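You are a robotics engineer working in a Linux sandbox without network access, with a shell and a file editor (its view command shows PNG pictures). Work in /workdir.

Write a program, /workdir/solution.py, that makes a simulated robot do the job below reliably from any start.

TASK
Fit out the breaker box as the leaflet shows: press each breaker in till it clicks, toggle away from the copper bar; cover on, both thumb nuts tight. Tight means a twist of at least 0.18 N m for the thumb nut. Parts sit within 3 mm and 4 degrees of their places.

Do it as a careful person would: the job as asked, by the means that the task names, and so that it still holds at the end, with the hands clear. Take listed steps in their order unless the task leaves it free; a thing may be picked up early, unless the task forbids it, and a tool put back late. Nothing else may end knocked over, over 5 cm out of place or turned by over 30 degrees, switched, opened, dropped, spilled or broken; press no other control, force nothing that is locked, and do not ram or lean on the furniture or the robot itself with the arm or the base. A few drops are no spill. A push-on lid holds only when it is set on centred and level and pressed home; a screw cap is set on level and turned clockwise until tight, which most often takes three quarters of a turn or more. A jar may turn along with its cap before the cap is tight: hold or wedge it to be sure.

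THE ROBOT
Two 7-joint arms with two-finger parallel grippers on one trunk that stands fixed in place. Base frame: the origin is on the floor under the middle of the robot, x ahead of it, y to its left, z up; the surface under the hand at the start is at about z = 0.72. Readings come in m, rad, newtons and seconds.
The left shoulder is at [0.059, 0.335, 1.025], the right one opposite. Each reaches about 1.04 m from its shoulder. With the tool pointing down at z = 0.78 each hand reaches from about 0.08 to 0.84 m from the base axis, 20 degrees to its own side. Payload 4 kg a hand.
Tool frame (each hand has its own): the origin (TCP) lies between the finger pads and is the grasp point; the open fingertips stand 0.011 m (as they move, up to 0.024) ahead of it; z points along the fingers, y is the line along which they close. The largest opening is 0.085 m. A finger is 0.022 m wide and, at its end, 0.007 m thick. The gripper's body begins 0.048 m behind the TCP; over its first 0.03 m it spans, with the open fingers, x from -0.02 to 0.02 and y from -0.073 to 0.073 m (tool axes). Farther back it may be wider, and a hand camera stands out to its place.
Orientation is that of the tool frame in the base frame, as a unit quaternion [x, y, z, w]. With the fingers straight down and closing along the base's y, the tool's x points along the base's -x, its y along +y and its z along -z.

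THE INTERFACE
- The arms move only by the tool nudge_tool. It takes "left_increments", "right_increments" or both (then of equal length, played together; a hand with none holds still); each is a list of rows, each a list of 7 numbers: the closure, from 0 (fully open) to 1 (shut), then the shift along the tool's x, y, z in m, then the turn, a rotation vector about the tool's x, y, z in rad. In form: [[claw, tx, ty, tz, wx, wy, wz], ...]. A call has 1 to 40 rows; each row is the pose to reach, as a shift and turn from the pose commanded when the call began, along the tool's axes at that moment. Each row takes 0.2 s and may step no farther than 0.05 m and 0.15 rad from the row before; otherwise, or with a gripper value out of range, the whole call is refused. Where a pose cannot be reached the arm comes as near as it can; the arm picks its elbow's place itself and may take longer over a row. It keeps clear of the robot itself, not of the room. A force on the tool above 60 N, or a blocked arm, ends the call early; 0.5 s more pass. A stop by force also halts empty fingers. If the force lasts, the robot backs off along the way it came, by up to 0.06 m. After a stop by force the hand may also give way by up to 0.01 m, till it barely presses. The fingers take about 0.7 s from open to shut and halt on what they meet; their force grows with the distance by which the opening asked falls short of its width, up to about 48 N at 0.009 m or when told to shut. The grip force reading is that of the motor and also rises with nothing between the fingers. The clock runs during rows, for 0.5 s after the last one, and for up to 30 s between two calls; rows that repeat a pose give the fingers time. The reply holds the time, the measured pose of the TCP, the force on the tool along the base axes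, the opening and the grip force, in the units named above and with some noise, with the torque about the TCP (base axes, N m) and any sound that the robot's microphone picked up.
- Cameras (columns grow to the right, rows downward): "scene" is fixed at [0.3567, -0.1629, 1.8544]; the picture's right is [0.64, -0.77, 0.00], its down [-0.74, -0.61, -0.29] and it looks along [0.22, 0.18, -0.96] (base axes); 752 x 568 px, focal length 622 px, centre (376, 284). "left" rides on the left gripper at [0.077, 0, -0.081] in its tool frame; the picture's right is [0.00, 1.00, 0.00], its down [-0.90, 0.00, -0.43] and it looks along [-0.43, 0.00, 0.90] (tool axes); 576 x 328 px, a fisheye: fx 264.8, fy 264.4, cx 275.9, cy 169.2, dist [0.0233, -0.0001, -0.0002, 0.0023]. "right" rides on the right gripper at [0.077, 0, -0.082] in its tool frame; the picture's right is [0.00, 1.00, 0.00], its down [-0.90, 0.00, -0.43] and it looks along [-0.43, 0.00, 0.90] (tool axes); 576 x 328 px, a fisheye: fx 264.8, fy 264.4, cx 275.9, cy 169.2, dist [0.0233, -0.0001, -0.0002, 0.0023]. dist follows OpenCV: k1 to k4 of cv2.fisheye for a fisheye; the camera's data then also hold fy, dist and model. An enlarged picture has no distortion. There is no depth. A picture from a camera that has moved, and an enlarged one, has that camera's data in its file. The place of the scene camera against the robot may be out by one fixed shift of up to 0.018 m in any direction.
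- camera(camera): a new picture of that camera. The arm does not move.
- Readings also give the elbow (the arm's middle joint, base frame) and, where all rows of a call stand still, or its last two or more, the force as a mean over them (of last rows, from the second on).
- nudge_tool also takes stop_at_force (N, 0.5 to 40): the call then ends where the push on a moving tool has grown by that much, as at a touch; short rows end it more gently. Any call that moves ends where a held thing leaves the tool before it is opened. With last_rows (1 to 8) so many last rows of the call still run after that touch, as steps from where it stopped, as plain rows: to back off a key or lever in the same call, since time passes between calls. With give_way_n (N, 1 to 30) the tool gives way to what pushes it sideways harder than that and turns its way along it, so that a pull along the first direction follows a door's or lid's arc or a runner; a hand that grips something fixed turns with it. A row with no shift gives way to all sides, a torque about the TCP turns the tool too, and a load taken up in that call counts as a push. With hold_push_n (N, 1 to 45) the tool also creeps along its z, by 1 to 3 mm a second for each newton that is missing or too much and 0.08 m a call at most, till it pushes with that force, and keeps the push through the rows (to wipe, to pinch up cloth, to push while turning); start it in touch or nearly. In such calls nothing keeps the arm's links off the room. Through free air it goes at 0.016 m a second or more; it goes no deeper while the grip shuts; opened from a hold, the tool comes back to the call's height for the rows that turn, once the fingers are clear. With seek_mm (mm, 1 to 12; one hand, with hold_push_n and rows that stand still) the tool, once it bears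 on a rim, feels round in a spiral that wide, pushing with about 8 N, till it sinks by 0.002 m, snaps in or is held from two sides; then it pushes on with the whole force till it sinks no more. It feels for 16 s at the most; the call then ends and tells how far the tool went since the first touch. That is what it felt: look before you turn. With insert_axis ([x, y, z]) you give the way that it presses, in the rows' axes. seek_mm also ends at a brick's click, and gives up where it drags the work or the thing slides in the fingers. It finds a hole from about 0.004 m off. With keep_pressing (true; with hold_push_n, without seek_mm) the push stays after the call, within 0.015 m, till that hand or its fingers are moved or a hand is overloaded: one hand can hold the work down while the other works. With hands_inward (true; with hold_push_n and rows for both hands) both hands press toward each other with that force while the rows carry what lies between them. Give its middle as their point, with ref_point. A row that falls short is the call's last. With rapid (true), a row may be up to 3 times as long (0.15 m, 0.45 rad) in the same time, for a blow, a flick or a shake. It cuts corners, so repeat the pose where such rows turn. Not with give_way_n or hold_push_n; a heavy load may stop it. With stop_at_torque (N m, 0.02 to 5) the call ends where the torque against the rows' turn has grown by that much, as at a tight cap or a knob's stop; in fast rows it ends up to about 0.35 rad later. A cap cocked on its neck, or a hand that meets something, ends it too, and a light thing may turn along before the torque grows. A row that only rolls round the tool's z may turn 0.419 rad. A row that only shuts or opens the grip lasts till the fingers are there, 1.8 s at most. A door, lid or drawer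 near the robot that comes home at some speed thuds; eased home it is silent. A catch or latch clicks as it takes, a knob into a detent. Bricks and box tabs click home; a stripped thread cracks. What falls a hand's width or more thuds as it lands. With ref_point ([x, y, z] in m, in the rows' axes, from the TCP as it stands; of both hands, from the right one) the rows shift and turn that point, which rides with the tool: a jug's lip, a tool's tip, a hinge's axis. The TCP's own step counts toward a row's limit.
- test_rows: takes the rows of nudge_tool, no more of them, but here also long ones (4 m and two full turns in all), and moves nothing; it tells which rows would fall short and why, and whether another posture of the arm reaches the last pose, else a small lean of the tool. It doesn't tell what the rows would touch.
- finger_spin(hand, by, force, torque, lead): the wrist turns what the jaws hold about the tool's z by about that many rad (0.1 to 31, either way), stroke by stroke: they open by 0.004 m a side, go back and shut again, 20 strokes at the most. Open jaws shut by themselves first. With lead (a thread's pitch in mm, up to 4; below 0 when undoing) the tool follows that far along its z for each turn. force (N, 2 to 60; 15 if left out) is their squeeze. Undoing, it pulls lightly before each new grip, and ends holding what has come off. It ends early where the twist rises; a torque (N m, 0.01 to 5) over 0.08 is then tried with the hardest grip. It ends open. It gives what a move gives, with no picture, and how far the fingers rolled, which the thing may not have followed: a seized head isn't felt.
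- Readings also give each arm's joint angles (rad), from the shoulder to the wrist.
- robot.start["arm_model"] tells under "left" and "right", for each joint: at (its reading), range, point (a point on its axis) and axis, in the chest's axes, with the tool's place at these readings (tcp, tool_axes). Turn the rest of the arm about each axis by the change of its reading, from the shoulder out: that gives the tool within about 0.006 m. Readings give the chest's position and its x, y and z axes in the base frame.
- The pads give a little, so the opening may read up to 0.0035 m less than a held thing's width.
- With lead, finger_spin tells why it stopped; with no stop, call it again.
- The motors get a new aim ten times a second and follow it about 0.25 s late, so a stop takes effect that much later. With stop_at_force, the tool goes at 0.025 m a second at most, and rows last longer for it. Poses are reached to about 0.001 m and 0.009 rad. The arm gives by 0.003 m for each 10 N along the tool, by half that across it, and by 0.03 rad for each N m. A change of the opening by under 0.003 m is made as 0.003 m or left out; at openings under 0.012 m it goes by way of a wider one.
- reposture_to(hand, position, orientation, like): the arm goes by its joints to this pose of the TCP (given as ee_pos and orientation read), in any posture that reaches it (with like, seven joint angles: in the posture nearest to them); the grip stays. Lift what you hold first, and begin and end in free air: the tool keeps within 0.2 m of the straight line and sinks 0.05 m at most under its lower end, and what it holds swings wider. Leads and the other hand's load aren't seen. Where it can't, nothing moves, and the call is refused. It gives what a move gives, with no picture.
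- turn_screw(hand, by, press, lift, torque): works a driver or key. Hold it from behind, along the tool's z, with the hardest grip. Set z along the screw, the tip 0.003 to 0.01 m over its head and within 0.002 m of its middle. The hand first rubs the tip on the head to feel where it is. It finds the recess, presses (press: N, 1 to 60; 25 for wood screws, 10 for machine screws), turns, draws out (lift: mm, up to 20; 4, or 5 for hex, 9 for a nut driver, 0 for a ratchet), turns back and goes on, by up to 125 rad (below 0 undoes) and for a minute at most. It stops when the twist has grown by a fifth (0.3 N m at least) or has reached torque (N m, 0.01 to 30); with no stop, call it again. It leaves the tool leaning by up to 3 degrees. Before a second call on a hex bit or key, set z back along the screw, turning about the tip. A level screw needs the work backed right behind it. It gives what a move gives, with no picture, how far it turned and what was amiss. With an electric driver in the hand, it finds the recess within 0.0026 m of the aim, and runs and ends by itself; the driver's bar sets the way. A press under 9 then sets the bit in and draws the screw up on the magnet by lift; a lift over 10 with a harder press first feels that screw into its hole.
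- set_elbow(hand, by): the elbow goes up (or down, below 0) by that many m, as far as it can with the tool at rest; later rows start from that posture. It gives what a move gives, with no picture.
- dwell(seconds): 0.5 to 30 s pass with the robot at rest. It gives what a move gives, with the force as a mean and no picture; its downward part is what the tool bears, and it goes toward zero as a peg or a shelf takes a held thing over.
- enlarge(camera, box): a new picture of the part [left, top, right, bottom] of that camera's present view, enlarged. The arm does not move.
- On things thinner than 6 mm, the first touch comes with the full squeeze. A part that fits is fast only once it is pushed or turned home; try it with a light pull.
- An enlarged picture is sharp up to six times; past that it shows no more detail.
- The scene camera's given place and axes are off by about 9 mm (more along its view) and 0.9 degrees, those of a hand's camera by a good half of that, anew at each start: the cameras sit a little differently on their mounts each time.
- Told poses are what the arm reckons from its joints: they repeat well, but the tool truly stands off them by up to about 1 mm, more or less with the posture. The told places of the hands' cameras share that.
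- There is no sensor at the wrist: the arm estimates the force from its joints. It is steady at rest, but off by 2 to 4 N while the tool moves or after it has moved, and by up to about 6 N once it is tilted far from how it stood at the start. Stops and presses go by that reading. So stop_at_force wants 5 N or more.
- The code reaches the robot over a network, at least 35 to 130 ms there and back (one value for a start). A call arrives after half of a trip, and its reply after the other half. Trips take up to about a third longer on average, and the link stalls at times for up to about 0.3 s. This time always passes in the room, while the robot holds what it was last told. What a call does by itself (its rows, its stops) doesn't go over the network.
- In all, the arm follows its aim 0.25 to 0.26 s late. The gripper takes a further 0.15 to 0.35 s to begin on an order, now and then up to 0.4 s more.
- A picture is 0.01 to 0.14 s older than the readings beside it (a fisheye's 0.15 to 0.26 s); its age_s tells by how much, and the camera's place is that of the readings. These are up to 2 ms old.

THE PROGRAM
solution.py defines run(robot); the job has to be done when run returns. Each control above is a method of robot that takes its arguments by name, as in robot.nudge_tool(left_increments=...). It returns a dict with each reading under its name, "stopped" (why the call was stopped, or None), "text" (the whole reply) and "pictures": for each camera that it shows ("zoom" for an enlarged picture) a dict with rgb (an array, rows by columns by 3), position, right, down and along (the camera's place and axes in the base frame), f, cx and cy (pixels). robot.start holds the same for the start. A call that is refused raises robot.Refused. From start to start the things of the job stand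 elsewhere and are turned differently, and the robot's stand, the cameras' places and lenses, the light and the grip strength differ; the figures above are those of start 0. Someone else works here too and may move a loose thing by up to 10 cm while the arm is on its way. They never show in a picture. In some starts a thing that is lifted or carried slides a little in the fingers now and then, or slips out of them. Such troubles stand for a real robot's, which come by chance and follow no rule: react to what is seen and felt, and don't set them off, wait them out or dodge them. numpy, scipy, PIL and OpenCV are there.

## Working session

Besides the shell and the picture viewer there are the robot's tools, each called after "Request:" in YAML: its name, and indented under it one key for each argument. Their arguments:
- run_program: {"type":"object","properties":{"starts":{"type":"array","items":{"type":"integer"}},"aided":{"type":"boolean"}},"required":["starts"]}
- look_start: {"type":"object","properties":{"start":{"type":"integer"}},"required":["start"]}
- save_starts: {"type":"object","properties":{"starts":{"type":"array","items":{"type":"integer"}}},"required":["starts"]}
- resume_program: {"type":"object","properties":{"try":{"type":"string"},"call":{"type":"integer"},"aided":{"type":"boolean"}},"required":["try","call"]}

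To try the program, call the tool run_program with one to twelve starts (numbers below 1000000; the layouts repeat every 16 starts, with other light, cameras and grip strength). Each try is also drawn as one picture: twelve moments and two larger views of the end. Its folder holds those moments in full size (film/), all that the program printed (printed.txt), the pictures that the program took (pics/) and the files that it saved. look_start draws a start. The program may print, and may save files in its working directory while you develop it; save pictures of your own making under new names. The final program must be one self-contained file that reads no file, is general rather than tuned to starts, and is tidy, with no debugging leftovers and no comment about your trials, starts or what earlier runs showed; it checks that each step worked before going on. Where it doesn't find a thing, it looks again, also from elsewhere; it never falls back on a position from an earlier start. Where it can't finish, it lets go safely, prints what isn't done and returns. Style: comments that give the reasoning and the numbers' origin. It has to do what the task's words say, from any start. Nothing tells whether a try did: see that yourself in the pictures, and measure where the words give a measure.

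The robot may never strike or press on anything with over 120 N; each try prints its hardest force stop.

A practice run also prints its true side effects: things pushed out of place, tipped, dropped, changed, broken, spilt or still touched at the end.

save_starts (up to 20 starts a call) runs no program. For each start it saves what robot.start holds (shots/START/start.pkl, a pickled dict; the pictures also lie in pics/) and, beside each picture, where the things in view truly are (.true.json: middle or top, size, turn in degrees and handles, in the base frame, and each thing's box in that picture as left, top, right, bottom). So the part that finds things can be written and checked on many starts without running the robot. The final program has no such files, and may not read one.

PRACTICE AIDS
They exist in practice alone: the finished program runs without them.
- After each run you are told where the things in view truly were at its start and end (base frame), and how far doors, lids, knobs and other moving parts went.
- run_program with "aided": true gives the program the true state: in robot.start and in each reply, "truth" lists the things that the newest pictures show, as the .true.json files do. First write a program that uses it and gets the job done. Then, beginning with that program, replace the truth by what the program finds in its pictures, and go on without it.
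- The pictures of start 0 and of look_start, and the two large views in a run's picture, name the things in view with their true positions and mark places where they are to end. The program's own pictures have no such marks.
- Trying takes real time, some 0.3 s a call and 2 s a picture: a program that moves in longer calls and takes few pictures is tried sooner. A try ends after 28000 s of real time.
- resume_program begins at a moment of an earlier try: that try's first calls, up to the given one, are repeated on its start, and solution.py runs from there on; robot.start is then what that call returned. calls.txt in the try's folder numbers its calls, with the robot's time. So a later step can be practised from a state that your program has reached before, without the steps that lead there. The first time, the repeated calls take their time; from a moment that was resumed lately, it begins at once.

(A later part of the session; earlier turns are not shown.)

```bash
cd /workdir && cat src/p3_arm.py src/p4_plan.py
```

```text
# ---------------------------------------------------------------------------- the arms

OPEN = 0.085
# Elbow up, wrist bent downward. The arms mirror each other, so both take these angles.
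EASY_POSTURE = np.array([0.0, 0.8, -0.3, 1.3, 0.1, 1.1, 0.0])
# Planned postures keep off the joints' ends and off the stretched elbow and wrist.
JOINT_LOW = np.array([-2.0, 0.05, -2.0, 0.22, -2.3, 0.35, -2.85])
JOINT_HIGH = np.array([2.0, 1.60, 2.0, 2.35, 2.3, 1.92, 2.85])


class Kinematics:
    """The arm model of robot.start, for many postures at once."""

    def __init__(self, model, chest):
        self.at = np.array(model["at"])
        self.points = apply(chest, model["point"])
        self.axes = unit(np.array(model["axis"]) @ chest[:3, :3].T)
        self.tool = chest @ pose(model["tcp"], np.array(model["tool_axes"]).T)
        self.cross = np.array([np.cross(np.eye(3), axis) for axis in self.axes])

    def forward(self, joints):
        """Tool poses, with a point and the direction of each joint's axis."""
        count = len(joints)
        rotation, offset = np.tile(np.eye(3), (count, 1, 1)), np.zeros((count, 3))
        points, axes = np.empty((count, 7, 3)), np.empty((count, 7, 3))
        for j, cross in enumerate(self.cross):
            points[:, j] = rotation @ self.points[j] + offset
            axes[:, j] = rotation @ self.axes[j]
            angle = (joints[:, j] - self.at[j])[:, None, None]
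            rotation = rotation @ (np.eye(3) + np.sin(angle) * cross
                                   + (1 - np.cos(angle)) * (cross @ cross))
            offset = points[:, j] - rotation @ self.points[j]
        chain = np.tile(np.eye(4), (count, 1, 1))
        chain[:, :3, :3], chain[:, :3, 3] = rotation, offset
        return chain @ self.tool, points, axes

    def solve(self, targets, any_roll=False):
        """Postures for the tool poses, and what each costs (infinite: out of reach)."""
        targets = np.asarray(targets)
        joints = np.tile(EASY_POSTURE, (len(targets), 1))
        for step in range(45):
            tools, points, axes = self.forward(joints)
            # The last joint only rolls the tool, so it is set outright.
            relative = tools[:, :3, :3].transpose(0, 2, 1) @ targets[:, :3, :3]
            roll = np.arctan2(relative[:, 1, 0] - relative[:, 0, 1],
                              relative[:, 0, 0] + relative[:, 1, 1])
            miss = np.concatenate([targets[:, :3, 3] - tools[:, :3, 3],
                                   0.3 * (targets[:, :3, 2] - tools[:, :3, 2])], axis=1)
            if step == 44:
                break
            axes, points = axes[:, :6], points[:, :6]
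            jacobian = np.concatenate([np.cross(axes, tools[:, None, :3, 3] - points),
                                       0.3 * np.cross(axes, tools[:, None, :3, 2])], axis=2)
            ease = (0.15 if step < 30 else 0.0) * (EASY_POSTURE - joints)[:, :6]
            normal = jacobian @ jacobian.transpose(0, 2, 1) + 3e-4 * np.eye(6)
            left = miss - np.einsum("nji,nj->ni", jacobian, ease)
            change = ease + np.linalg.solve(normal, jacobian @ left[:, :, None])[:, :, 0]
            change *= np.minimum(1, 0.4 / np.maximum(np.abs(change).max(1, keepdims=True), 1e-9))
            joints[:, :6] = np.clip(joints[:, :6] + change, JOINT_LOW[:6], JOINT_HIGH[:6])
        joints[:, 6] = roll * np.sign(np.sum(axes[:, 6] * tools[:, :3, 2], axis=1))
        reached = ((np.linalg.norm(miss, axis=1) < 1.0 * MM)
                   & (any_roll | (np.abs(joints[:, 6]) < JOINT_HIGH[6]))
                   & (points[:, 3, 2] > 1.0)            # the elbow well over the table
                   & (points[:, 5, 0] > 0.22))          # the wrist clear of the trunk
        room = np.minimum(joints - JOINT_LOW, JOINT_HIGH - joints)
        cost = (np.maximum(0.4 - room, 0).sum(axis=1) * 2
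                + 0.15 * np.sum((joints - EASY_POSTURE)[:, :6] ** 2, axis=1))
        return joints, np.where(reached, cost, np.inf)


class Hand:
    """One arm with its gripper and camera. It keeps track of the commanded pose."""

    def __init__(self, robot, name, readings):
        self.robot, self.name, self.readings = robot, name, readings
        self.side = 1 if name == "left" else -1
        chest = pose(readings["chest position"], np.array(readings["chest axes"]).T)
        self.kinematics = Kinematics(robot.start["arm_model"][name], chest)
        self.commanded = self.tool
        self.opening = OPEN
        self.load = None                   # the thing held
        self.grasp = None                  # how it was taken
        self.hold = np.eye(4)              # its pose in the tool frame
        self.lens = inverse(self.tool) @ told_camera(robot.start["pictures"][name])
        self.mount = np.eye(4)             # the camera's true pose within its told one
        self.balance = np.ones(3, np.float32)
        self.first_view = View(robot.start["pictures"][name], self)

    def read(self, key):
        return self.readings[f"{self.name}_{key}"]

    @property
    def tool(self):
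        return pose(self.read("ee_pos"), Rotation.from_quat(self.read("orientation")).as_matrix())

    def call(self, control, **arguments):
        try:
            reply = getattr(self.robot, control)(**arguments)
        except self.robot.Refused as refusal:
            raise Trouble(f"{control} was refused: {refusal}") from refusal
        self.readings.update({k: v for k, v in reply.items() if k != "pictures"})
        return reply

    def look(self, point=None, radius=1.0):
        """An enlarged picture of what lies within the radius of a point, or of all ahead."""
        fisheye = self.first_view
        local = (0, 0, 1) if point is None else apply(inverse(self.tool @ self.lens @ self.mount), point)
        half = np.clip(fisheye.focal[0] * np.arctan2(radius, np.linalg.norm(local)), 30, 160)
        centre = np.clip(fisheye.pixels(np.array(local, float)), half, fisheye.size - half)
        box = [int(value) for value in (*(centre - half), *(centre + half))]
        return View(self.call("enlarge", camera=self.name, box=box)["pictures"]["zoom"], self)

    def rows(self, poses, stride=0.045):
        """Rows through the poses, within 0.05 m and 0.15 rad of each other."""
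        origin, rows, last = inverse(self.commanded), [], np.zeros(6)
        for target in poses:
            vector = to_vector(origin @ target)
            step = vector - last
            count = int(max(np.linalg.norm(step[:3]) / stride, np.linalg.norm(step[3:]) / 0.14)) + 1
            rows += [[1 - self.opening / OPEN, *(last + step * k / count).tolist()]
                     for k in range(1, count + 1)]
            last = vector
        return rows

    def play(self, poses, settle=0, stride=0.045, **options):
        """Goes through the poses, in as many calls as it takes, till a call is stopped."""
        poses = list(poses) + [poses[-1]] * settle
        while poses:
            count = 1                      # a rotation vector flips at pi: stay under that
            while (count < len(poses) and gap(self.commanded, poses[count])[1] < 2.4
                   and len(self.rows(poses[:count + 1], stride)) <= 40):
                count += 1
            reply = self.call("nudge_tool", **options,
                              **{f"{self.name}_increments": self.rows(poses[:count], stride)})
            self.commanded, poses = poses[count - 1], poses[count:]
            if reply["stopped"] or not self.is_at(self.commanded, 6 * MM, 3 * DEG):
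                self.commanded = self.tool
                break
        return reply

    def is_at(self, target, distance=2.5 * MM, angle=1.5 * DEG):
        return np.all(np.less(gap(target, self.tool), (distance, angle)))

    def set_opening(self, opening):
        """Opens or shuts the fingers where the hand is, and tells their true opening."""
        self.opening = float(np.clip(opening, 0.0, OPEN))
        self.play([self.commanded], settle=2)
        return self.read("grip_width")


# ---------------------------------------------------------------------------- planning

class Terrain:
    """The heights of all that stands on the table, in cells of 2 mm."""

    CELL, CORNER, SIZE = 2 * MM, np.array([0.1, -0.9]), (550, 900)
    MARGINS = (1, 3, 6)                    # cells by which the things are taken to be wider

    def __init__(self, things, table):
        self.heights = np.full(self.SIZE, table, np.float32)
        for thing in things:
            for hull in thing.shape.hulls:
                corners = self.cells(apply(thing.pose, hull.points))
                area = tuple(slice(along.min(), along.max() + 1) for along in corners)
                ground = np.moveaxis(np.mgrid[area], 0, -1) * self.CELL + self.CORNER
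                planes = hull.equations @ inverse(thing.pose)
                rise = np.where(np.abs(planes[:, 2]) < 1e-6, 1e-6, planes[:, 2])
                levels = -(ground @ planes[:, :2].T + planes[:, 3]) / rise
                top, bottom = levels[..., rise > 0].min(axis=-1), levels[..., rise < 0].max(axis=-1)
                self.heights[area] = np.maximum(self.heights[area], np.where(top >= bottom, top, 0))
        self.widened = [cv2.dilate(self.heights, cv2.getStructuringElement(cv2.MORPH_ELLIPSE, (2 * m + 1,) * 2))
                        for m in self.MARGINS]

    def cells(self, points):
        index = np.rint((points[..., :2] - self.CORNER) / self.CELL).astype(np.int32)
        return tuple(np.clip(index[..., k], 0, self.SIZE[k] - 1) for k in (0, 1))

    def headroom(self, poses, points):
        """For each margin and pose, how far the lowest of the points stays over the terrain."""
        result = np.empty((len(self.MARGINS), len(poses)))
        for k, place in enumerate(poses):
            world = apply(place, points)
            cells = self.cells(world)
            result[:, k] = [np.min(world[:, 2] - heights[cells]) for heights in self.widened]
        return result


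@lru_cache(maxsize=None)
def hand_points(*openings):
    """Points all over the hand, at each of these openings in mm."""
    return np.vstack([gripper_shape(round(opening)).skin for opening in openings] + [WRIST.skin])


class Grasp:
    """A way to hold a thing: its fingertips' middle in mm, their direction, and the closing axis."""

    def __init__(self, tip, forward, closing, width, cost, play=7.0, final=False):
        forward, closing = np.array(forward, float), np.array(closing, float)
        self.tool = pose(np.array(tip) * MM - fingertip(width * MM) * forward,
                         np.array([np.cross(closing, forward), closing, forward]).T)
        self.width, self.opening = width, min(width + 2 * play, OPEN / MM)
        self.cost, self.final = cost, final


def leaning(angle, toward):
    """The way that fingers point which come from above, but lean toward a level direction."""
    return -np.sin(angle * DEG) * np.array(toward) - np.cos(angle * DEG) * np.array([0, 0, 1])


def breaker_grasps(slots):
    """A pad is 22 mm wide, and its corners stay 2.5 mm off the shoulders and off the table."""
    half, grasps = slots * PITCH / 2, []
    for flip in (1, -1):
        along = (0, flip, 0)
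        # Only the nose, taken straight from above, leaves room for the neighbours in the box.
        grasps += [Grasp((0, 0, SHOULDER + 2), (0, 0, -1), along, 40, 0.0, final=True)]
        for side in (1, -1):
            for angle in (35, 45, 55, 70, 90, 110, 125):
                sin, cos = np.sin(angle * DEG), abs(np.cos(angle * DEG))
                x = side * max(2.5 - half + 11 * cos, -9 * sin)
                forward = leaning(angle, (side, 0, 0))
                grasps += [Grasp((x, 0, 30 + 8 * forward[2]), forward, along, 74, 0.3)]
                if angle <= 90:
                    grasps += [Grasp((x, 0, SHOULDER + 2.5 + 11 * sin), forward, along, 40, 0.5)]
            # From a shoulder to the base or the notch, where both of its ends are blocked.
            for (end, low), lean in product(((-34, 0.0), (35, 8.5)), (-25, 0, 25)):
                sin, cos = np.sin(lean * DEG), np.cos(lean * DEG)
                if lean * end >= 0:
                    grasps += [Grasp((side * max(2.5 - half + 11 * abs(sin), -9), end, (SHOULDER + low) / 2),
                                     (-side * cos, -sin, 0), (0, 0, flip), SHOULDER - low, 1.5)]
        # Across its thickness, for one that stands on an end.
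        for angle in (-90, -45, 0, 45, 90):
            forward = leaning(angle, (0, 1, 0))
            grasps += [Grasp((0, 0, 32) - 2 * forward, forward, (flip, 0, 0), 2 * half, 1.0)]
    return grasps


def nut_grasps():
    """Across the knurled disc, which lies 6 to 17 mm over the hub's end."""
    grasps = []
    for yaw in np.arange(12) * 30 * DEG:
        toward, closing = np.array([np.cos(yaw), np.sin(yaw), 0]), (-np.sin(yaw), np.cos(yaw), 0)
        grasps += [Grasp((0, 0, 7.5), (0, 0, -1), closing, 26, 0.0, final=True)]
        for angle, sign in product((20, 35, 45, 55, 90, 125, 145, 180), (1, -1)):
            forward = leaning(angle, toward)
            height = 11 if angle >= 90 else max(7.5, 2.5 + 11 * np.sin(angle * DEG))
            grasps += [Grasp((0, 0, height) - 2.5 * np.sin(angle * DEG) * toward, forward,
                             sign * np.array(closing), 26, 0.5)]
    return grasps


GRASPS = {kind: breaker_grasps(kind.slots) for kind in ROW}
GRASPS[NUT_KIND] = nut_grasps()
GRASPS[COVER_KIND] = [Grasp((0, side * HANDLE_Y, PLATE + 3), (0, 0, -1), (0, flip, 0), 12, 0.0, 10, True)
                      for side, flip in product((1, -1), repeat=2)]

ENTRY = shift(z=-25 * MM)                  # the last stretch to a grasp runs along the fingers
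HOVER = shift(z=55 * MM)                   # and the one before it straight down


def grasp_costs(hands, terrain, tools, points, free=False):
    """What it costs each hand to come to each tool pose; infinite where it can't.

    With free, the room at these poses is known to be enough and isn't checked.
    """
    costs = np.full((len(hands), len(tools)), np.inf)
    index = np.flatnonzero(tools[:, 2, 2] < -np.cos(63 * DEG))
    crowding = np.zeros(len(tools))
    for stage in () if free else (np.eye(4), shift(z=-12 * MM), ENTRY):
        room = terrain.headroom(tools[index] @ stage, points)
        tight = (room[1] < 0.5 * MM) * 1.5 + (room[2] < 0) * 0.4 + (room[0] < 1.5 * MM) * 0.5
        crowding[index] = np.maximum(crowding[index], tight)
        index = index[room[0] > 0.3 * MM]
    if len(index):
        for k, hand in enumerate(hands):
            low = hand.kinematics.solve(tools[index])[1]
            high = hand.kinematics.solve(HOVER @ tools[index] @ ENTRY)[1]
            costs[k, index] = np.maximum(low, high) + crowding[index]
    return costs


class Plan:
    """The cheapest ways to get a thing to its goal, by way of resting places if need be.

    places[0] is the goal. value[p] is what it costs to go on from place p, and
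    onward[h, g] what it costs once hand h holds the thing by grasp g.
    """

    REGRASP = 4.0                          # the cost of setting a thing down and taking it anew

    def __init__(self, hands, terrain, kind, goal, rests):
        self.hands, self.grasps = hands, GRASPS[kind]
        self.places = np.array([goal, *rests])
        costs = np.concatenate([self.costs(terrain, self.places[:1], goal=True),
                                self.costs(terrain, self.places[1:])], axis=2)
        self.value = np.r_[0, np.full(len(rests), np.inf)]
        for _ in range(4):
            self.onward = np.min(costs + self.value, axis=2)
            self.value[1:] = self.REGRASP + np.min(costs + self.onward[:, :, None], axis=(0, 1))[1:]

    def costs(self, terrain, places, goal=False):
        """By hand, grasp and place."""
        costs = np.full((len(self.hands), len(self.grasps), len(places)), np.inf)
        for size in {(grasp.width, grasp.opening) for grasp in self.grasps}:
            group = [k for k, grasp in enumerate(self.grasps)
                     if (grasp.width, grasp.opening) == size and (grasp.final or not goal)]
            if group:
                tools = np.concatenate([places @ self.grasps[k].tool for k in group])
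                found = grasp_costs(self.hands, terrain, tools, hand_points(*size), goal)
                costs[:, group] = found.reshape(len(self.hands), len(group), len(places))
        return costs + np.array([grasp.cost for grasp in self.grasps])[:, None] / 2


def ways_between(start, end):
    """Straight ways from one tool pose to another, turning either way round the upright."""
    def lean(tool):
        return turn(*swing((0, 0, -1), tool[:3, 2]))

    first, last = (heading(inverse(lean(tool)) @ tool @ FINGERS_DOWN) for tool in (start, end))
    least = (last - first + np.pi) % (2 * np.pi) - np.pi
    for yaw in (least, least - np.copysign(2 * np.pi, least)):
        count = int(max(gap(start, end)[0] / 0.03, (abs(yaw) + gap(lean(start), lean(end))[1]) / 0.13)) + 1
        way = []
        for share in np.linspace(0, 1, count + 1):
            blend = (1 - share) * start + share * end
            way.append(shift(*blend[:3, 3]) @ lean(blend) @ turn(z=first + share * yaw) @ FINGERS_DOWN)
        yield np.array(way)


def lifted(way, terrain, points):
    """The way raised till it passes 25 mm over everything, with slopes of 1 in 1."""
    need = way[:, 2, 3] + np.maximum(25 * MM - terrain.headroom(way, points)[-1], 0)
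    steps = np.arange(len(way))
    raised = way.copy()
    raised[:, 2, 3] = np.max(need - 0.025 * np.maximum(np.abs(steps - steps[:, None]) - 1, 0), axis=1)
    return raised


def can_follow(hand, way):
    """Whether the arm reaches all of a way, and its last joint gets round without meeting its end."""
    joints, costs = hand.kinematics.solve(way, any_roll=True)
    roll, now = np.unwrap(joints[:, 6]), hand.read("joint angles")[6]
    roll += 2 * np.pi * np.round((now - roll[0]) / (2 * np.pi))
    limit = max(JOINT_HIGH[6], abs(roll[0])) + 0.1
    return (np.isfinite(costs[2:-2]).all() and np.abs(np.diff(roll)).max() < 1
            and np.abs(roll).max() < limit and abs(roll[-1]) < np.pi)
```

```bash
cd /workdir && cat src/p5_bench.py
```

```text
# ---------------------------------------------------------------------------- the bench

# How far a thing may be off where it was last seen, and where it is taken to lie flat.
SLIGHT = [3 * MM] * 3 + [4 * DEG] * 3
FLAT = [3 * MM, 3 * MM, 1 * MM, 0.05 * DEG, 0.05 * DEG, 3 * DEG]
FINE = (5, 4, 3, 2, 1.5, 1, 1)
SURE = 0.42                                # true fits rate 0.55 to 0.95, false ones under 0.35


class Bench:
    """What is known of the things on the table, and the moves and looks that keep it true."""

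    def __init__(self, robot):
        readings = {key: value for key, value in robot.start.items() if key != "pictures"}
        self.hands = [Hand(robot, name, readings) for name in ("left", "right")]
        self.table = 0.72                  # as told, till the box has been measured
        self.box = self.board = None
        self.fixed, self.loose = [], []
        self.wanted = [*ROW, COVER_KIND, NUT_KIND, NUT_KIND]

    def things(self, but=None):
        return [thing for thing in self.fixed + self.loose if thing is not but]

    def screens(self, but=None):
        """The things that may hide another."""
        held = [hand.load for hand in self.hands if hand.load]
        return [thing for thing in self.things() + held if thing not in (but, self.board)]

    def terrain(self, but=None):
        return Terrain(self.things(but), self.table)

    # ------------------------------------------------------------------ moving

    @staticmethod
    def berth(hand):
        """Where a hand waits, out of the other's way."""
        return shift(0.38, 0.47 * hand.side, 1.02) @ turn(z=hand.side * np.pi / 2) @ FINGERS_DOWN

    def travel(self, hand, target):
        for other in self.hands:
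            if other is not hand and gap(other.tool, self.berth(other))[0] > 0.03:
                self.move(other, self.berth(other))
        self.move(hand, target)

    def move(self, hand, target):
        """Takes a hand over everything to a pose in free air."""
        for attempt in range(3):
            way = self.way(hand, target)
            if way is not None:
                if way[0, 2, 3] > hand.commanded[2, 3] + 8 * MM:
                    hand.play([way[0]])    # a call of its own, so that the corner isn't cut
                reply = hand.play([*way[1:], target], settle=1, stride=0.035 if hand.load else 0.045)
                self.mind_load(hand, reply)
                if not reply["stopped"] and not hand.is_at(target):
                    hand.commanded = hand.tool
                    hand.play([target], settle=1)
                if hand.is_at(target):
                    return
            if attempt < 2:
                self.unwind(hand)
        raise Trouble(f"the {hand.name} hand does not get to {target[:3, 3].round(2)}")

    def way(self, hand, target):
        terrain, points = self.terrain(), hand_points(round(hand.read("grip_width") / MM), OPEN / MM)
        if hand.load:
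            points = np.vstack([points, apply(hand.hold, hand.load.shape.skin)])
        # Where the straight way leaves the arm's reach, it is bent toward the middle of that.
        for bend, way in product((0, 0.5, 1), list(ways_between(hand.commanded, target))):
            bent = way.copy()
            pull = bend * np.sin(np.linspace(0, np.pi, len(way)))[:, None]
            bent[:, :2, 3] += pull * ([0.48, 0.22 * hand.side] - way[:, :2, 3])
            bent = lifted(bent, terrain, points)
            if can_follow(hand, bent):
                return bent
        return None

    def unwind(self, hand):
        """Brings an arm back to an easy posture, high over the near side of the table."""
        high = shift(z=max(1.0 - hand.tool[2, 3], 0)) @ hand.tool
        hand.commanded = hand.tool
        hand.play([high])
        high[:2, 3] = 0.45, 0.3 * hand.side
        hand.play([high])
        target = pose((0.45, 0.3 * hand.side, 1.05), self.berth(hand)[:3, :3])
        reply = hand.call("reposture_to", hand=hand.name, position=target[:3, 3].tolist(),
                          orientation=Rotation.from_matrix(target[:3, :3]).as_quat().tolist(),
                          like=hand.kinematics.solve([target])[0][0].tolist())
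        hand.commanded = hand.tool
        self.mind_load(hand, reply)

    def mind_load(self, hand, reply):
        """Keeps the held thing's pose up to date, and notices when the fingers have shut on nothing."""
        if hand.load:
            hand.load.pose = hand.tool @ hand.hold
            if hand.read("grip_width") < 6 * MM or "left the" in (reply["stopped"] or ""):
                thing, hand.load = hand.load, None
                raise Trouble(f"the {thing.kind.name} slipped out of the {hand.name} hand", thing.middle)

    # ------------------------------------------------------------------ looking

    def look_at(self, point, distance, radius=1.0, hands=None, earlier=(), slant=0.0):
        """Takes a picture of a point from a pose that is easy to get to.

        The line of sight slants from the upright by about the given angle, and differs
        from those of the earlier views. The point lies 10 degrees over the camera's axis,
        well clear of the fingers.
        """
        sight, terrain, options = np.array([0, -np.sin(10 * DEG), np.cos(10 * DEG)]), self.terrain(), []
        for hand in hands or [hand for hand in self.hands if not hand.load]:
            ahead = apply(hand.lens, distance * sight)
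            tools = np.array([shift(*point) @ turn(z=yaw) @ FINGERS_DOWN @ turn(roll * DEG, pitch * DEG) @ shift(*-ahead)
                              for yaw in np.arange(12) * 30 * DEG
                              for roll, pitch in product((-25, -12, 0, 12, 25), (-15, 0, 15))])
            lines = (tools @ hand.lens)[:, :3, :3] @ sight
            costs = hand.kinematics.solve(tools)[1] + 4 * np.abs(np.arccos(-lines[:, 2].clip(-1, 1)) - slant)
            costs += [2 * length + 0.4 * angle for length, angle in (gap(hand.commanded, tool) for tool in tools)]
            for view in earlier:
                costs += 6 * ramp(lines @ unit(point - view.camera[:3, 3]), np.cos(35 * DEG), 1)
            costs[terrain.headroom(tools, hand_points(OPEN / MM))[-1] < 15 * MM] = np.inf
            options.append((costs.min(), hand, tools[costs.argmin()]))
        cost, hand, tool = min(options, key=lambda option: option[0])
        if not np.isfinite(cost):
            return []
        hand.opening = OPEN
        self.travel(hand, tool)
        return [hand.look(point, radius)]

    def find_box(self):
        """Finds the box, and sets both cameras right by it."""
        for hand in self.hands:
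            if hand.read("grip_width") < OPEN - 1 * MM:
                hand.set_opening(OPEN)
            views, trials = [hand.look()], []
            for x, y in product((-6 * MM, 0, 6 * MM), repeat=2):
                hand.mount = shift(x, y)
                trials.append((calibrate(hand, views, None, (6, 6, 4, 2, 1, 1), [1] * 6)[1], hand.mount))
            hand.mount = max(trials, key=lambda trial: trial[0])[1]
        views = [hand.first_view for hand in self.hands]
        for y in (None, 0.0, 0.25, -0.25, 0.45, -0.45):
            if y is not None:
                views = self.look_at(np.array([0.58, y, self.table]), 0.36)
            found = find(BOX_KIND, views, (0.6, 0), (0.3, 0.6), [self.table + 12 * MM]) if views else []
            if found and found[0][0] > 0.5:
                break
        else:
            raise Trouble("the box is nowhere to be seen")
        self.box = found[0][1]
        self.fixed = [self.box]
        for hand in self.hands[::-1]:
            self.tune_camera(hand)
        self.table = self.box.pose[2, 3] - 12 * MM

    def tune_camera(self, hand):
        """Looks at the box with the hand turned three ways, for the camera's mount and colour cast."""
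        for _ in range(3):
            views = []
            for yaw in hand.side * np.array([0, 80, 150]) * DEG:
                # Drawn toward the hand's own side, the nearest of these poses that it reaches.
                centre = turn(z=yaw)[:3, 0] * -0.02 + self.box.middle * [1, 1, 0] + [0, 0, self.table + 0.24]
                tools = [shift(*centre + back * np.array([-1, 0.6 * hand.side, 0])) @ turn(z=yaw) @ FINGERS_DOWN
                         for back in np.arange(0, 0.16, 0.02)]
                reached = np.flatnonzero(np.isfinite(hand.kinematics.solve(tools)[1]))
                if len(reached):
                    self.travel(hand, tools[reached[0]])
                    views.append(hand.look())
            mount = hand.mount
            found = find(BOX_KIND, views[-1:], self.box.middle, (0.14, 0.14), [self.box.pose[2, 3]])
            start = levelled(found[0][1].pose if found else self.box.pose)
            place, support = calibrate(hand, views, start, (6, 5, 3, 2, 1.5, 1.5, 1.5),
                                       [0.01, 0.01, 0.01, 1e-5, 1e-5, 0.05])
            self.box.pose = place
            if min(fit(BOX, place, [view], FLAT, (1.5,))[1] for view in views) > 0.6:
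                break
            hand.mount = mount             # the views disagree: the box may have been moved between them
        else:
            raise Trouble(f"the {hand.name} camera's pictures of the box don't agree")
        # The box's tabs are a neutral grey.
        tabs = apply(place, lattice((-142, -120, 120, 142), (-9, 9), (BOX_TOP,)))
        grey = np.median(np.vstack([view.sample(view.rgb, view.project(tabs))[view.shows(tabs)]
                                    for view in views]), axis=0)
        hand.balance = np.float32(grey.mean() / grey)

    def sweep(self, again=0):
        """Pictures of the whole board and the table round it; with again, from other sides."""
        frame, views = (self.board or self.box).pose, []
        for along in np.arange(0.45, -0.5, -0.13) * (1 if self.hands[1].tool[1, 3] > -0.3 else -1):
            for across in ((0.03,), (-0.12, 0.14), (0.14, -0.12))[min(again, 2)]:
                point = apply(frame, (along, across, 0))
                hand = self.hands[int(point[1] < 0)]
                views += self.look_at(point, 0.33 - 0.03 * again, hands=[hand], slant=15 * DEG * (again > 1))
        return views

    def find_fixtures(self, views):
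        """The board and the leaflet, looked for first where they are in the kit."""
        for shape, offset in ((BOARD, (40, 45, -12)), (LEAFLET, (40, 210, -12))):
            best, guess = (0, None), self.box.pose @ shift(*np.array(offset) * MM)
            for x, y in sorted(product(np.arange(-4, 5) * 0.03, repeat=2), key=np.linalg.norm):
                place, support = fit(shape, guess @ shift(x, y), views, [0.02, 0.02, 1e-4, 1e-4, 1e-4, 0.03],
                                     (18, 10, 5, 3, 2), self.screens())
                best = max(best, (support, place), key=lambda pair: pair[0])
                if support > 0.4:
                    break
            self.fixed.append(Thing(None, best[1], shape))
            self.board = self.board or self.fixed[-1]

    def missing(self, kind):
        held = [hand.load for hand in self.hands if hand.load]
        return self.wanted.count(kind) - sum(thing.kind is kind for thing in self.loose + held)

    def take_stock(self, near=None):
        """Makes sure that every part is known: looks round a point, then over all the table."""
        for round_ in range(0 if near is not None else 1, 4):
            if round_ == 0:
                views = self.look_at(np.r_[near[:2], self.table], 0.33)
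                views += self.look_at(np.r_[near[:2], self.table], 0.3, earlier=views, slant=20 * DEG)
            else:
                views = self.sweep(round_ - 1)
            if self.board is None:
                self.find_fixtures(views)
            if views:
                self.update(views)
            if not any(self.missing(kind) for kind in self.wanted):
                return

    def update(self, views):
        """Checks the known things against the views, and looks in them for those missing."""
        self.check_box(views)
        for thing in list(self.loose):
            if self.in_sight(thing, views) and not self.confirm(thing, views):
                self.loose.remove(thing)
        eyes = np.array([view.camera[:2, 3] for view in views])
        centre, extent = (eyes.min(axis=0) + eyes.max(axis=0)) / 2, np.ptp(eyes, axis=0) / 2 + 0.3
        for kind in dict.fromkeys(self.wanted):
            if self.missing(kind):
                levels = [self.table + (20 if kind is COVER_KIND else 7) * MM]
                found = find(kind, views, centre, extent, levels, self.screens(), self.missing(kind))
                self.loose += [thing for value, thing in found if value > SURE]

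    def in_sight(self, thing, views):
        corners = apply(thing.pose, thing.shape.corners)
        return any(view.shows(corners, self.screens(thing)).mean() > 0.7 for view in views)

    def confirm(self, thing, views):
        """Fits a thing anew, if it is still about where it was."""
        others = self.screens(thing)
        value, place = merit(thing.kind, thing.pose, views, SLIGHT, FINE, others)
        if value < SURE:
            return False
        # A thing that lies flat on the table or on the board is fitted better as such.
        for rest in thing.kind.rests:
            level = turn(*swing(place[:3, :3] @ rest[2, :3], (0, 0, 1)))
            if gap(level, np.eye(4))[1] < 3.5 * DEG:
                flat = moved(place, to_vector(level), thing.shape.middle)
                low = apply(flat, thing.shape.corners)[:, 2].min()
                floor = min((self.table, self.table + 12 * MM), key=lambda z: abs(z - low))
                flat = shift(z=(floor - low) * (abs(floor - low) < 3 * MM)) @ flat
                flat_value, flat = merit(thing.kind, flat, views, FLAT, (2, 1.5, 1), others)
                place = flat if flat_value > value - 0.06 else place
        thing.pose = place
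        return True

    def check_box(self, views):
        """Fits the box anew where the views show enough of it, and tells whether they do."""
        box, others = self.box, self.screens(self.box)
        if max(len(view.visible_edges(box.shape, box.pose, others)) for view in views) < 60:
            return False
        place, support = fit(box.shape, box.pose, views, FLAT, (3, 2, 1.5, 1, 1), others)
        if support < 0.5:
            for x, y in sorted(product(np.arange(-7, 8) * 0.015, repeat=2), key=np.linalg.norm):
                place, support = fit(box.shape, box.pose @ shift(x, y), views[-3:], ROUGH_LEVEL,
                                     (12, 8, 5, 3, 2, 1.5), others)
                if support > 0.7:
                    break
            else:
                return False
        box.pose = levelled(place)
        return True
```

```bash
cd /workdir && cat src/p6_job.py
```

```text
# ---------------------------------------------------------------------------- the job

class Job(Bench):
    """The steps of the leaflet."""

    def __init__(self, robot):
        super().__init__(robot)
        self.widths = []                   # of the breakers that are in
        self.failed = {}                   # grasps that went wrong, by thing

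    def prepare(self):
        self.find_box()
        self.take_stock()

    def insist(self, step, *arguments):
        """Does a step; after trouble it frees the hands, looks again and starts over."""
        for attempts_left in range(7, -1, -1):
            try:
                return step(*arguments)
            except Trouble as trouble:
                print(f"{trouble.args[0].capitalize()}.")
                if not attempts_left:
                    raise
                place = trouble.args[1] if len(trouble.args) > 1 else None
            try:
                self.free_hands()
                self.take_stock(place)
            except Trouble as trouble:
                print(f"{trouble.args[0].capitalize()}.")

    def free_hands(self):
        for hand in self.hands:
            if hand.tool[2, 3] < self.table + 0.2:
                hand.commanded = hand.tool
                self.mind_load(hand, hand.play([shift(z=self.table + 0.2 - hand.tool[2, 3]) @ hand.tool]))
            if hand.load:
                self.check_hold(hand)
                self.set_aside(hand, self.resting_places(hand.load.kind), 0)

    # ------------------------------------------------------------------ fetching

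    def resting_places(self, kind, but=None):
        """Poses on the bare table in front of the board, where both hands reach."""
        terrain, places = self.terrain(but), []
        radius = kind.shape.radius + 10 * MM
        around = np.vstack([circle(radius * share, 0, count=24) for share in (0.2, 0.5, 0.75, 1)])
        spots = [apply(self.board.pose, (along, -0.16 - max(radius, 0.1), 0)) for along in np.arange(-6, 7) * 0.06]
        spots = [spot for spot in sorted(spots, key=lambda spot: abs(spot[1]))
                 if terrain.widened[-1][terrain.cells(spot + around)].max() < self.table + 1 * MM]
        # Upright, or on a side from which it can be stood up.
        rests = [kind.rests[0], kind.rests[2]] if kind is NUT_KIND else kind.rests[:3]
        for spot, rest, yaw in product(spots[:6:2], rests, np.arange(8) * 45 * DEG):
            places.append(shift(spot[0], spot[1], self.table) @ turn(z=yaw)
                          @ shift(*-apply(rest, kind.shape.middle)[:2]) @ rest)
        return np.array(places).reshape(-1, 4, 4)

    def fetch(self, kind, seat, lift):
        """Gets a part into a hand, held as it goes in, and that high over its seat in the box."""
        plan = None
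        for _ in range(12):
            hand = next((hand for hand in self.hands if hand.load), None)
            goal = self.box.pose @ seat
            if hand is None:
                plan = self.pick_best(kind, goal)
            elif self.held_right(hand, goal):
                self.travel(hand, shift(z=lift) @ goal @ inverse(hand.hold))
                self.aim(hand)
                if self.held_right(hand, self.box.pose @ seat) and gap(goal, self.box.pose @ seat)[0] < 8 * MM:
                    return hand
            else:
                self.set_aside(hand, plan.places[1:], plan.value[1:])
        raise Trouble(f"the {kind.name} would not be held the right way")

    def pick_best(self, kind, goal):
        """Picks up the part of a kind that is easiest to get to the goal."""
        if not any(thing.kind is kind for thing in self.loose):
            raise Trouble(f"no {kind.name} is to be seen")
        plan, options = Plan(self.hands, self.terrain(), kind, goal, self.resting_places(kind)), []
        for thing in self.loose:
            if thing.kind is kind:
                self.straighten(thing)
                costs = plan.costs(self.terrain(thing), thing.pose[None])[:, :, 0] + plan.onward
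                for hand, grasp in self.failed.get(thing, []):
                    costs[self.hands.index(hand), plan.grasps.index(grasp)] += 3
                h, g = np.unravel_index(costs.argmin(), costs.shape)
                options.append((costs.min(), self.hands[h], thing, plan.grasps[g]))
        cost, hand, thing, grasp = min(options, key=lambda option: option[0])
        if np.isfinite(cost):
            self.pick(hand, thing, grasp)
        else:
            self.make_room(thing)
        return plan

    def straighten(self, thing):
        """Of the poses that look alike, takes the one that the grasps are made for."""
        if thing.kind is COVER_KIND and thing.pose[:3, 0] @ self.box.pose[:3, 0] < 0:
            thing.pose = thing.pose @ turn(z=np.pi)
        if thing.kind is NUT_KIND and abs(thing.pose[2, 2]) < 0.99:
            thing.pose = thing.pose @ turn(z=np.arctan2(thing.pose[2, 1], thing.pose[2, 0]))

    def make_room(self, blocked):
        """Sets aside the nearest neighbour that can be taken."""
        for thing in sorted(self.loose, key=lambda thing: np.linalg.norm(thing.middle - blocked.middle)):
            if thing is not blocked and np.linalg.norm(thing.middle - blocked.middle) < 0.16:
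                places = self.resting_places(thing.kind)
                plan = Plan(self.hands, self.terrain(), thing.kind, self.box.pose, places)
                costs = (plan.costs(self.terrain(thing), thing.pose[None])[:, :, 0]
                         + plan.costs(self.terrain(), places).min(axis=2, initial=np.inf))
                if np.isfinite(costs.min()):
                    h, g = np.unravel_index(costs.argmin(), costs.shape)
                    if self.pick(self.hands[h], thing, plan.grasps[g]):
                        self.set_aside(self.hands[h], places, 0)
                    return
        raise Trouble(f"no hand gets at the {blocked.kind.name}", blocked.middle)

    def pick(self, hand, thing, grasp):
        """Takes a thing, unless a last look shows that it isn't where the plan had it."""
        planned, hand.opening = thing.pose, OPEN
        self.travel(hand, HOVER @ planned @ grasp.tool @ ENTRY)
        views = [hand.look(thing.middle, thing.shape.radius + 25 * MM)]
        if not self.confirm(thing, views):
            self.loose.remove(thing)
            self.take_stock(thing.middle)
            return False
        if np.any(np.greater(gap(planned, thing.pose), (6 * MM, 8 * DEG))):
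            return False
        tool = thing.pose @ grasp.tool
        hand.commanded, hand.opening = views[0].tool, grasp.opening * MM
        hand.play([shift(z=30 * MM) @ tool @ ENTRY], settle=3)
        hand.play([tool @ ENTRY, tool], settle=1, stop_at_force=8)
        self.failed.setdefault(thing, []).append((hand, grasp))
        if not hand.is_at(tool):
            hand.play([tool @ ENTRY])
            raise Trouble(f"the fingers met something on their way to the {thing.kind.name}", thing.middle)
        width = hand.set_opening(0)
        if abs(width - grasp.width * MM) > 4 * MM:
            hand.set_opening(grasp.opening * MM)
            hand.play([tool @ ENTRY])
            raise Trouble(f"the grip on the {thing.kind.name} is {width / MM:.0f} mm wide", thing.middle)
        del self.failed[thing]
        self.loose.remove(thing)
        hand.load, hand.hold, hand.grasp = thing, inverse(grasp.tool), grasp
        self.mind_load(hand, hand.play([shift(z=45 * MM) @ tool], settle=2, stride=0.012))
        self.check_hold(hand)
        return True

    def check_hold(self, hand, view=None):
        """Measures how the held thing sits in the fingers; it may have slid or swung between the pads."""
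        thing = hand.load
        view = view or hand.look(apply(hand.tool @ hand.hold, thing.shape.middle), thing.shape.radius + 15 * MM)
        leeway = [4 * MM, 0.3 * MM, 4 * MM, (3 if thing.kind is COVER_KIND else 0.4) * DEG, 8 * DEG, 0.4 * DEG]
        pads, best = shift(z=fingertip(hand.grasp.width * MM) - 8 * MM), (0, None)
        for angle, x, z in sorted(product((0, -12, 12, -25, 25, -45, 45), (0, -7, 7), (0, 7)), key=np.linalg.norm):
            guess = view.tool @ pads @ shift(x * MM, 0, z * MM) @ turn(y=angle * DEG) @ inverse(pads) @ hand.hold
            rated = merit(thing.kind, guess, [view], leeway, (4, 3, 2, 1, 0.7, 0.7), (), view.tool[:3, :3])
            # A later guess has to be clearly better, as a slide is rare.
            if rated[0] > best[0] + 0.05:
                best = rated
            if best[0] > 0.7:
                break
        if best[0] > 0.3:
            hand.hold, thing.pose = inverse(view.tool) @ best[1], best[1]

    def held_right(self, hand, goal):
        """Whether the hand holds its load as it has to go in, and reaches the goal with it."""
        slide = to_vector(hand.hold @ hand.grasp.tool)
        sideways, lean = (10 * MM, 10 * DEG) if hand.load.kind is COVER_KIND else (2 * MM, 4 * DEG)
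        tool = goal @ inverse(hand.hold)
        if hand.load.kind is NUT_KIND:
            tool = goal @ inverse(hand.hold)
        return (hand.grasp.final and abs(slide[0]) < sideways and slide[2] < 4 * MM and abs(slide[4]) < lean
                and np.isfinite(hand.kinematics.solve([tool, HOVER @ tool])[1]).all())

    def set_aside(self, hand, places, values):
        """Sets the held thing down at the best of the places, and lets go."""
        thing, terrain, grasp = hand.load, self.terrain(), hand.grasp
        for _ in range(4):
            hold = hand.hold
            costs = values + grasp_costs([hand], terrain, places @ inverse(hold), hand_points(grasp.width, grasp.opening))[0]
            if not np.isfinite(costs.min(initial=np.inf)):
                raise Trouble(f"there is no place to set the {thing.kind.name} down")
            place = places[costs.argmin()]
            self.travel(hand, shift(z=30 * MM) @ place @ inverse(hold))
            self.check_hold(hand)
            if gap(hold, hand.hold)[1] < 3 * DEG:
                break
        tool, hand.commanded = place @ inverse(hand.hold), hand.tool
        self.mind_load(hand, hand.play([shift(z=12 * MM) @ tool]))
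        self.mind_load(hand, hand.play([shift(z=-0.7 * MM) @ tool], settle=1, stop_at_force=6))
        if hand.tool[2, 3] > tool[2, 3] + 5 * MM:
            raise Trouble(f"something lies where the {thing.kind.name} was to stand", place[:3, 3])
        self.let_go(hand)
        thing.pose = place
        self.loose.append(thing)

    def let_go(self, hand):
        hand.set_opening(hand.grasp.opening * MM)
        hand.load, hand.commanded = None, hand.tool
        entry = hand.commanded @ ENTRY
        hand.play([entry, entry, HOVER @ entry], stride=0.02)

    def aim(self, hand):
        """Measures the held part and the box in one picture, so that the arm's own errors drop out."""
        view = hand.look()
        hand.commanded = view.tool
        self.check_hold(hand, view)
        self.check_box([view])

    def lower(self, hand, place, force=6):
        """Moves the held part to a pose till it touches, and tells how high over that it ended."""
        self.mind_load(hand, hand.play([place @ inverse(hand.hold)], settle=1, stop_at_force=force))
        return hand.load.pose[2, 3] - place[2, 3]

    # ------------------------------------------------------------------ the steps

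    def fit_breaker(self, kind):
        seat = shift(*slot_seat(sum(self.widths), kind.slots) * MM)
        hand = self.fetch(kind, seat, 85 * MM)
        # It comes down 2.5 mm clear of its neighbour, to just over the 5.5 mm high dividers.
        clear = shift(2.5 * MM * bool(self.widths))
        hand.play([self.box.pose @ seat @ clear @ shift(z=80 * MM) @ inverse(hand.hold)])
        if self.lower(hand, self.box.pose @ seat @ clear @ shift(z=16 * MM), 8) > 3 * MM:
            raise Trouble(f"the {kind.name} met something over its slot", self.box.middle)
        for aside in (0, 1.2, -1.2):
            self.aim(hand)
            goal = self.box.pose @ seat @ shift(aside * MM)
            self.lower(hand, shift(z=10 * MM) @ goal, 10)
            if self.lower(hand, shift(z=-1 * MM) @ goal) < 4.5 * MM:
                break
            self.lower(hand, shift(z=16 * MM) @ goal @ clear, 20)
        else:
            raise Trouble(f"the {kind.name} does not go down into its slot", self.box.middle)
        clicked = False
        for push in (14, 22, 30, 38, 45):
            reply = hand.play([hand.commanded], settle=7, hold_push_n=push)
            if "snap" in reply["text"]:
                clicked = True
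                break
        hand.play([hand.commanded], settle=9, hold_push_n=2)
        if not clicked:
            raise Trouble(f"the {kind.name} did not click in", self.box.middle)
        self.let_go(hand)
        self.wanted.remove(kind)
        self.widths.append(kind.slots)
        self.box.shape = box_shape(self.widths)

    def put_cover_on(self):
        seat = shift(z=BOX_TOP * MM)
        self.check_box(self.look_at(self.box.middle, 0.28))
        hand = self.fetch(COVER_KIND, seat, 32 * MM)
        for x, y in ((0, 0), (0, 1.2), (0, -1.2), (1.2, 0), (-1.2, 0)):
            goal = self.box.pose @ seat @ shift(x * MM, y * MM)
            self.lower(hand, shift(z=16 * MM) @ goal, 10)
            if self.lower(hand, shift(z=-1.5 * MM) @ goal) < 3.5 * MM:
                break
        else:
            raise Trouble("the cover does not go down over the studs", self.box.middle)
        cover = hand.load
        self.let_go(hand)
        cover.pose = self.box.pose @ seat
        self.fixed.append(cover)
        self.wanted.remove(COVER_KIND)

    def screw_nut_on(self, side):
        seat = shift(side * STUD_X * MM, 0, STUD_TOP * MM)
        hand = self.fetch(NUT_KIND, seat, 25 * MM)
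        goal = self.box.pose @ seat
        self.lower(hand, shift(z=8 * MM) @ goal, 10)
        self.lower(hand, shift(z=-4 * MM) @ goal)
        for _ in range(8):
            reply = hand.call("finger_spin", hand=hand.name, by=31, lead=1.0, torque=0.35)
            if reply["stopped"]:
                break
        hand.commanded, hand.opening = hand.tool, hand.read("grip_width")
        nut = hand.load
        self.let_go(hand)
        nut.pose = self.box.pose @ shift(side * STUD_X * MM, 0, (BOX_TOP + PLATE) * MM)
        self.fixed.append(nut)
        self.wanted.remove(NUT_KIND)


def run(robot):
    job = Job(robot)
    try:
        job.prepare()
        for kind in ROW:
            job.insist(job.fit_breaker, kind)
        job.insist(job.put_cover_on)
        for side in (-1, 1):
            job.insist(job.screw_nut_on, side)
    except Trouble as trouble:
        print("Not done:", trouble.args[0], [kind.name for kind in job.wanted])
    for hand in job.hands:
        job.move(hand, job.berth(hand))
```

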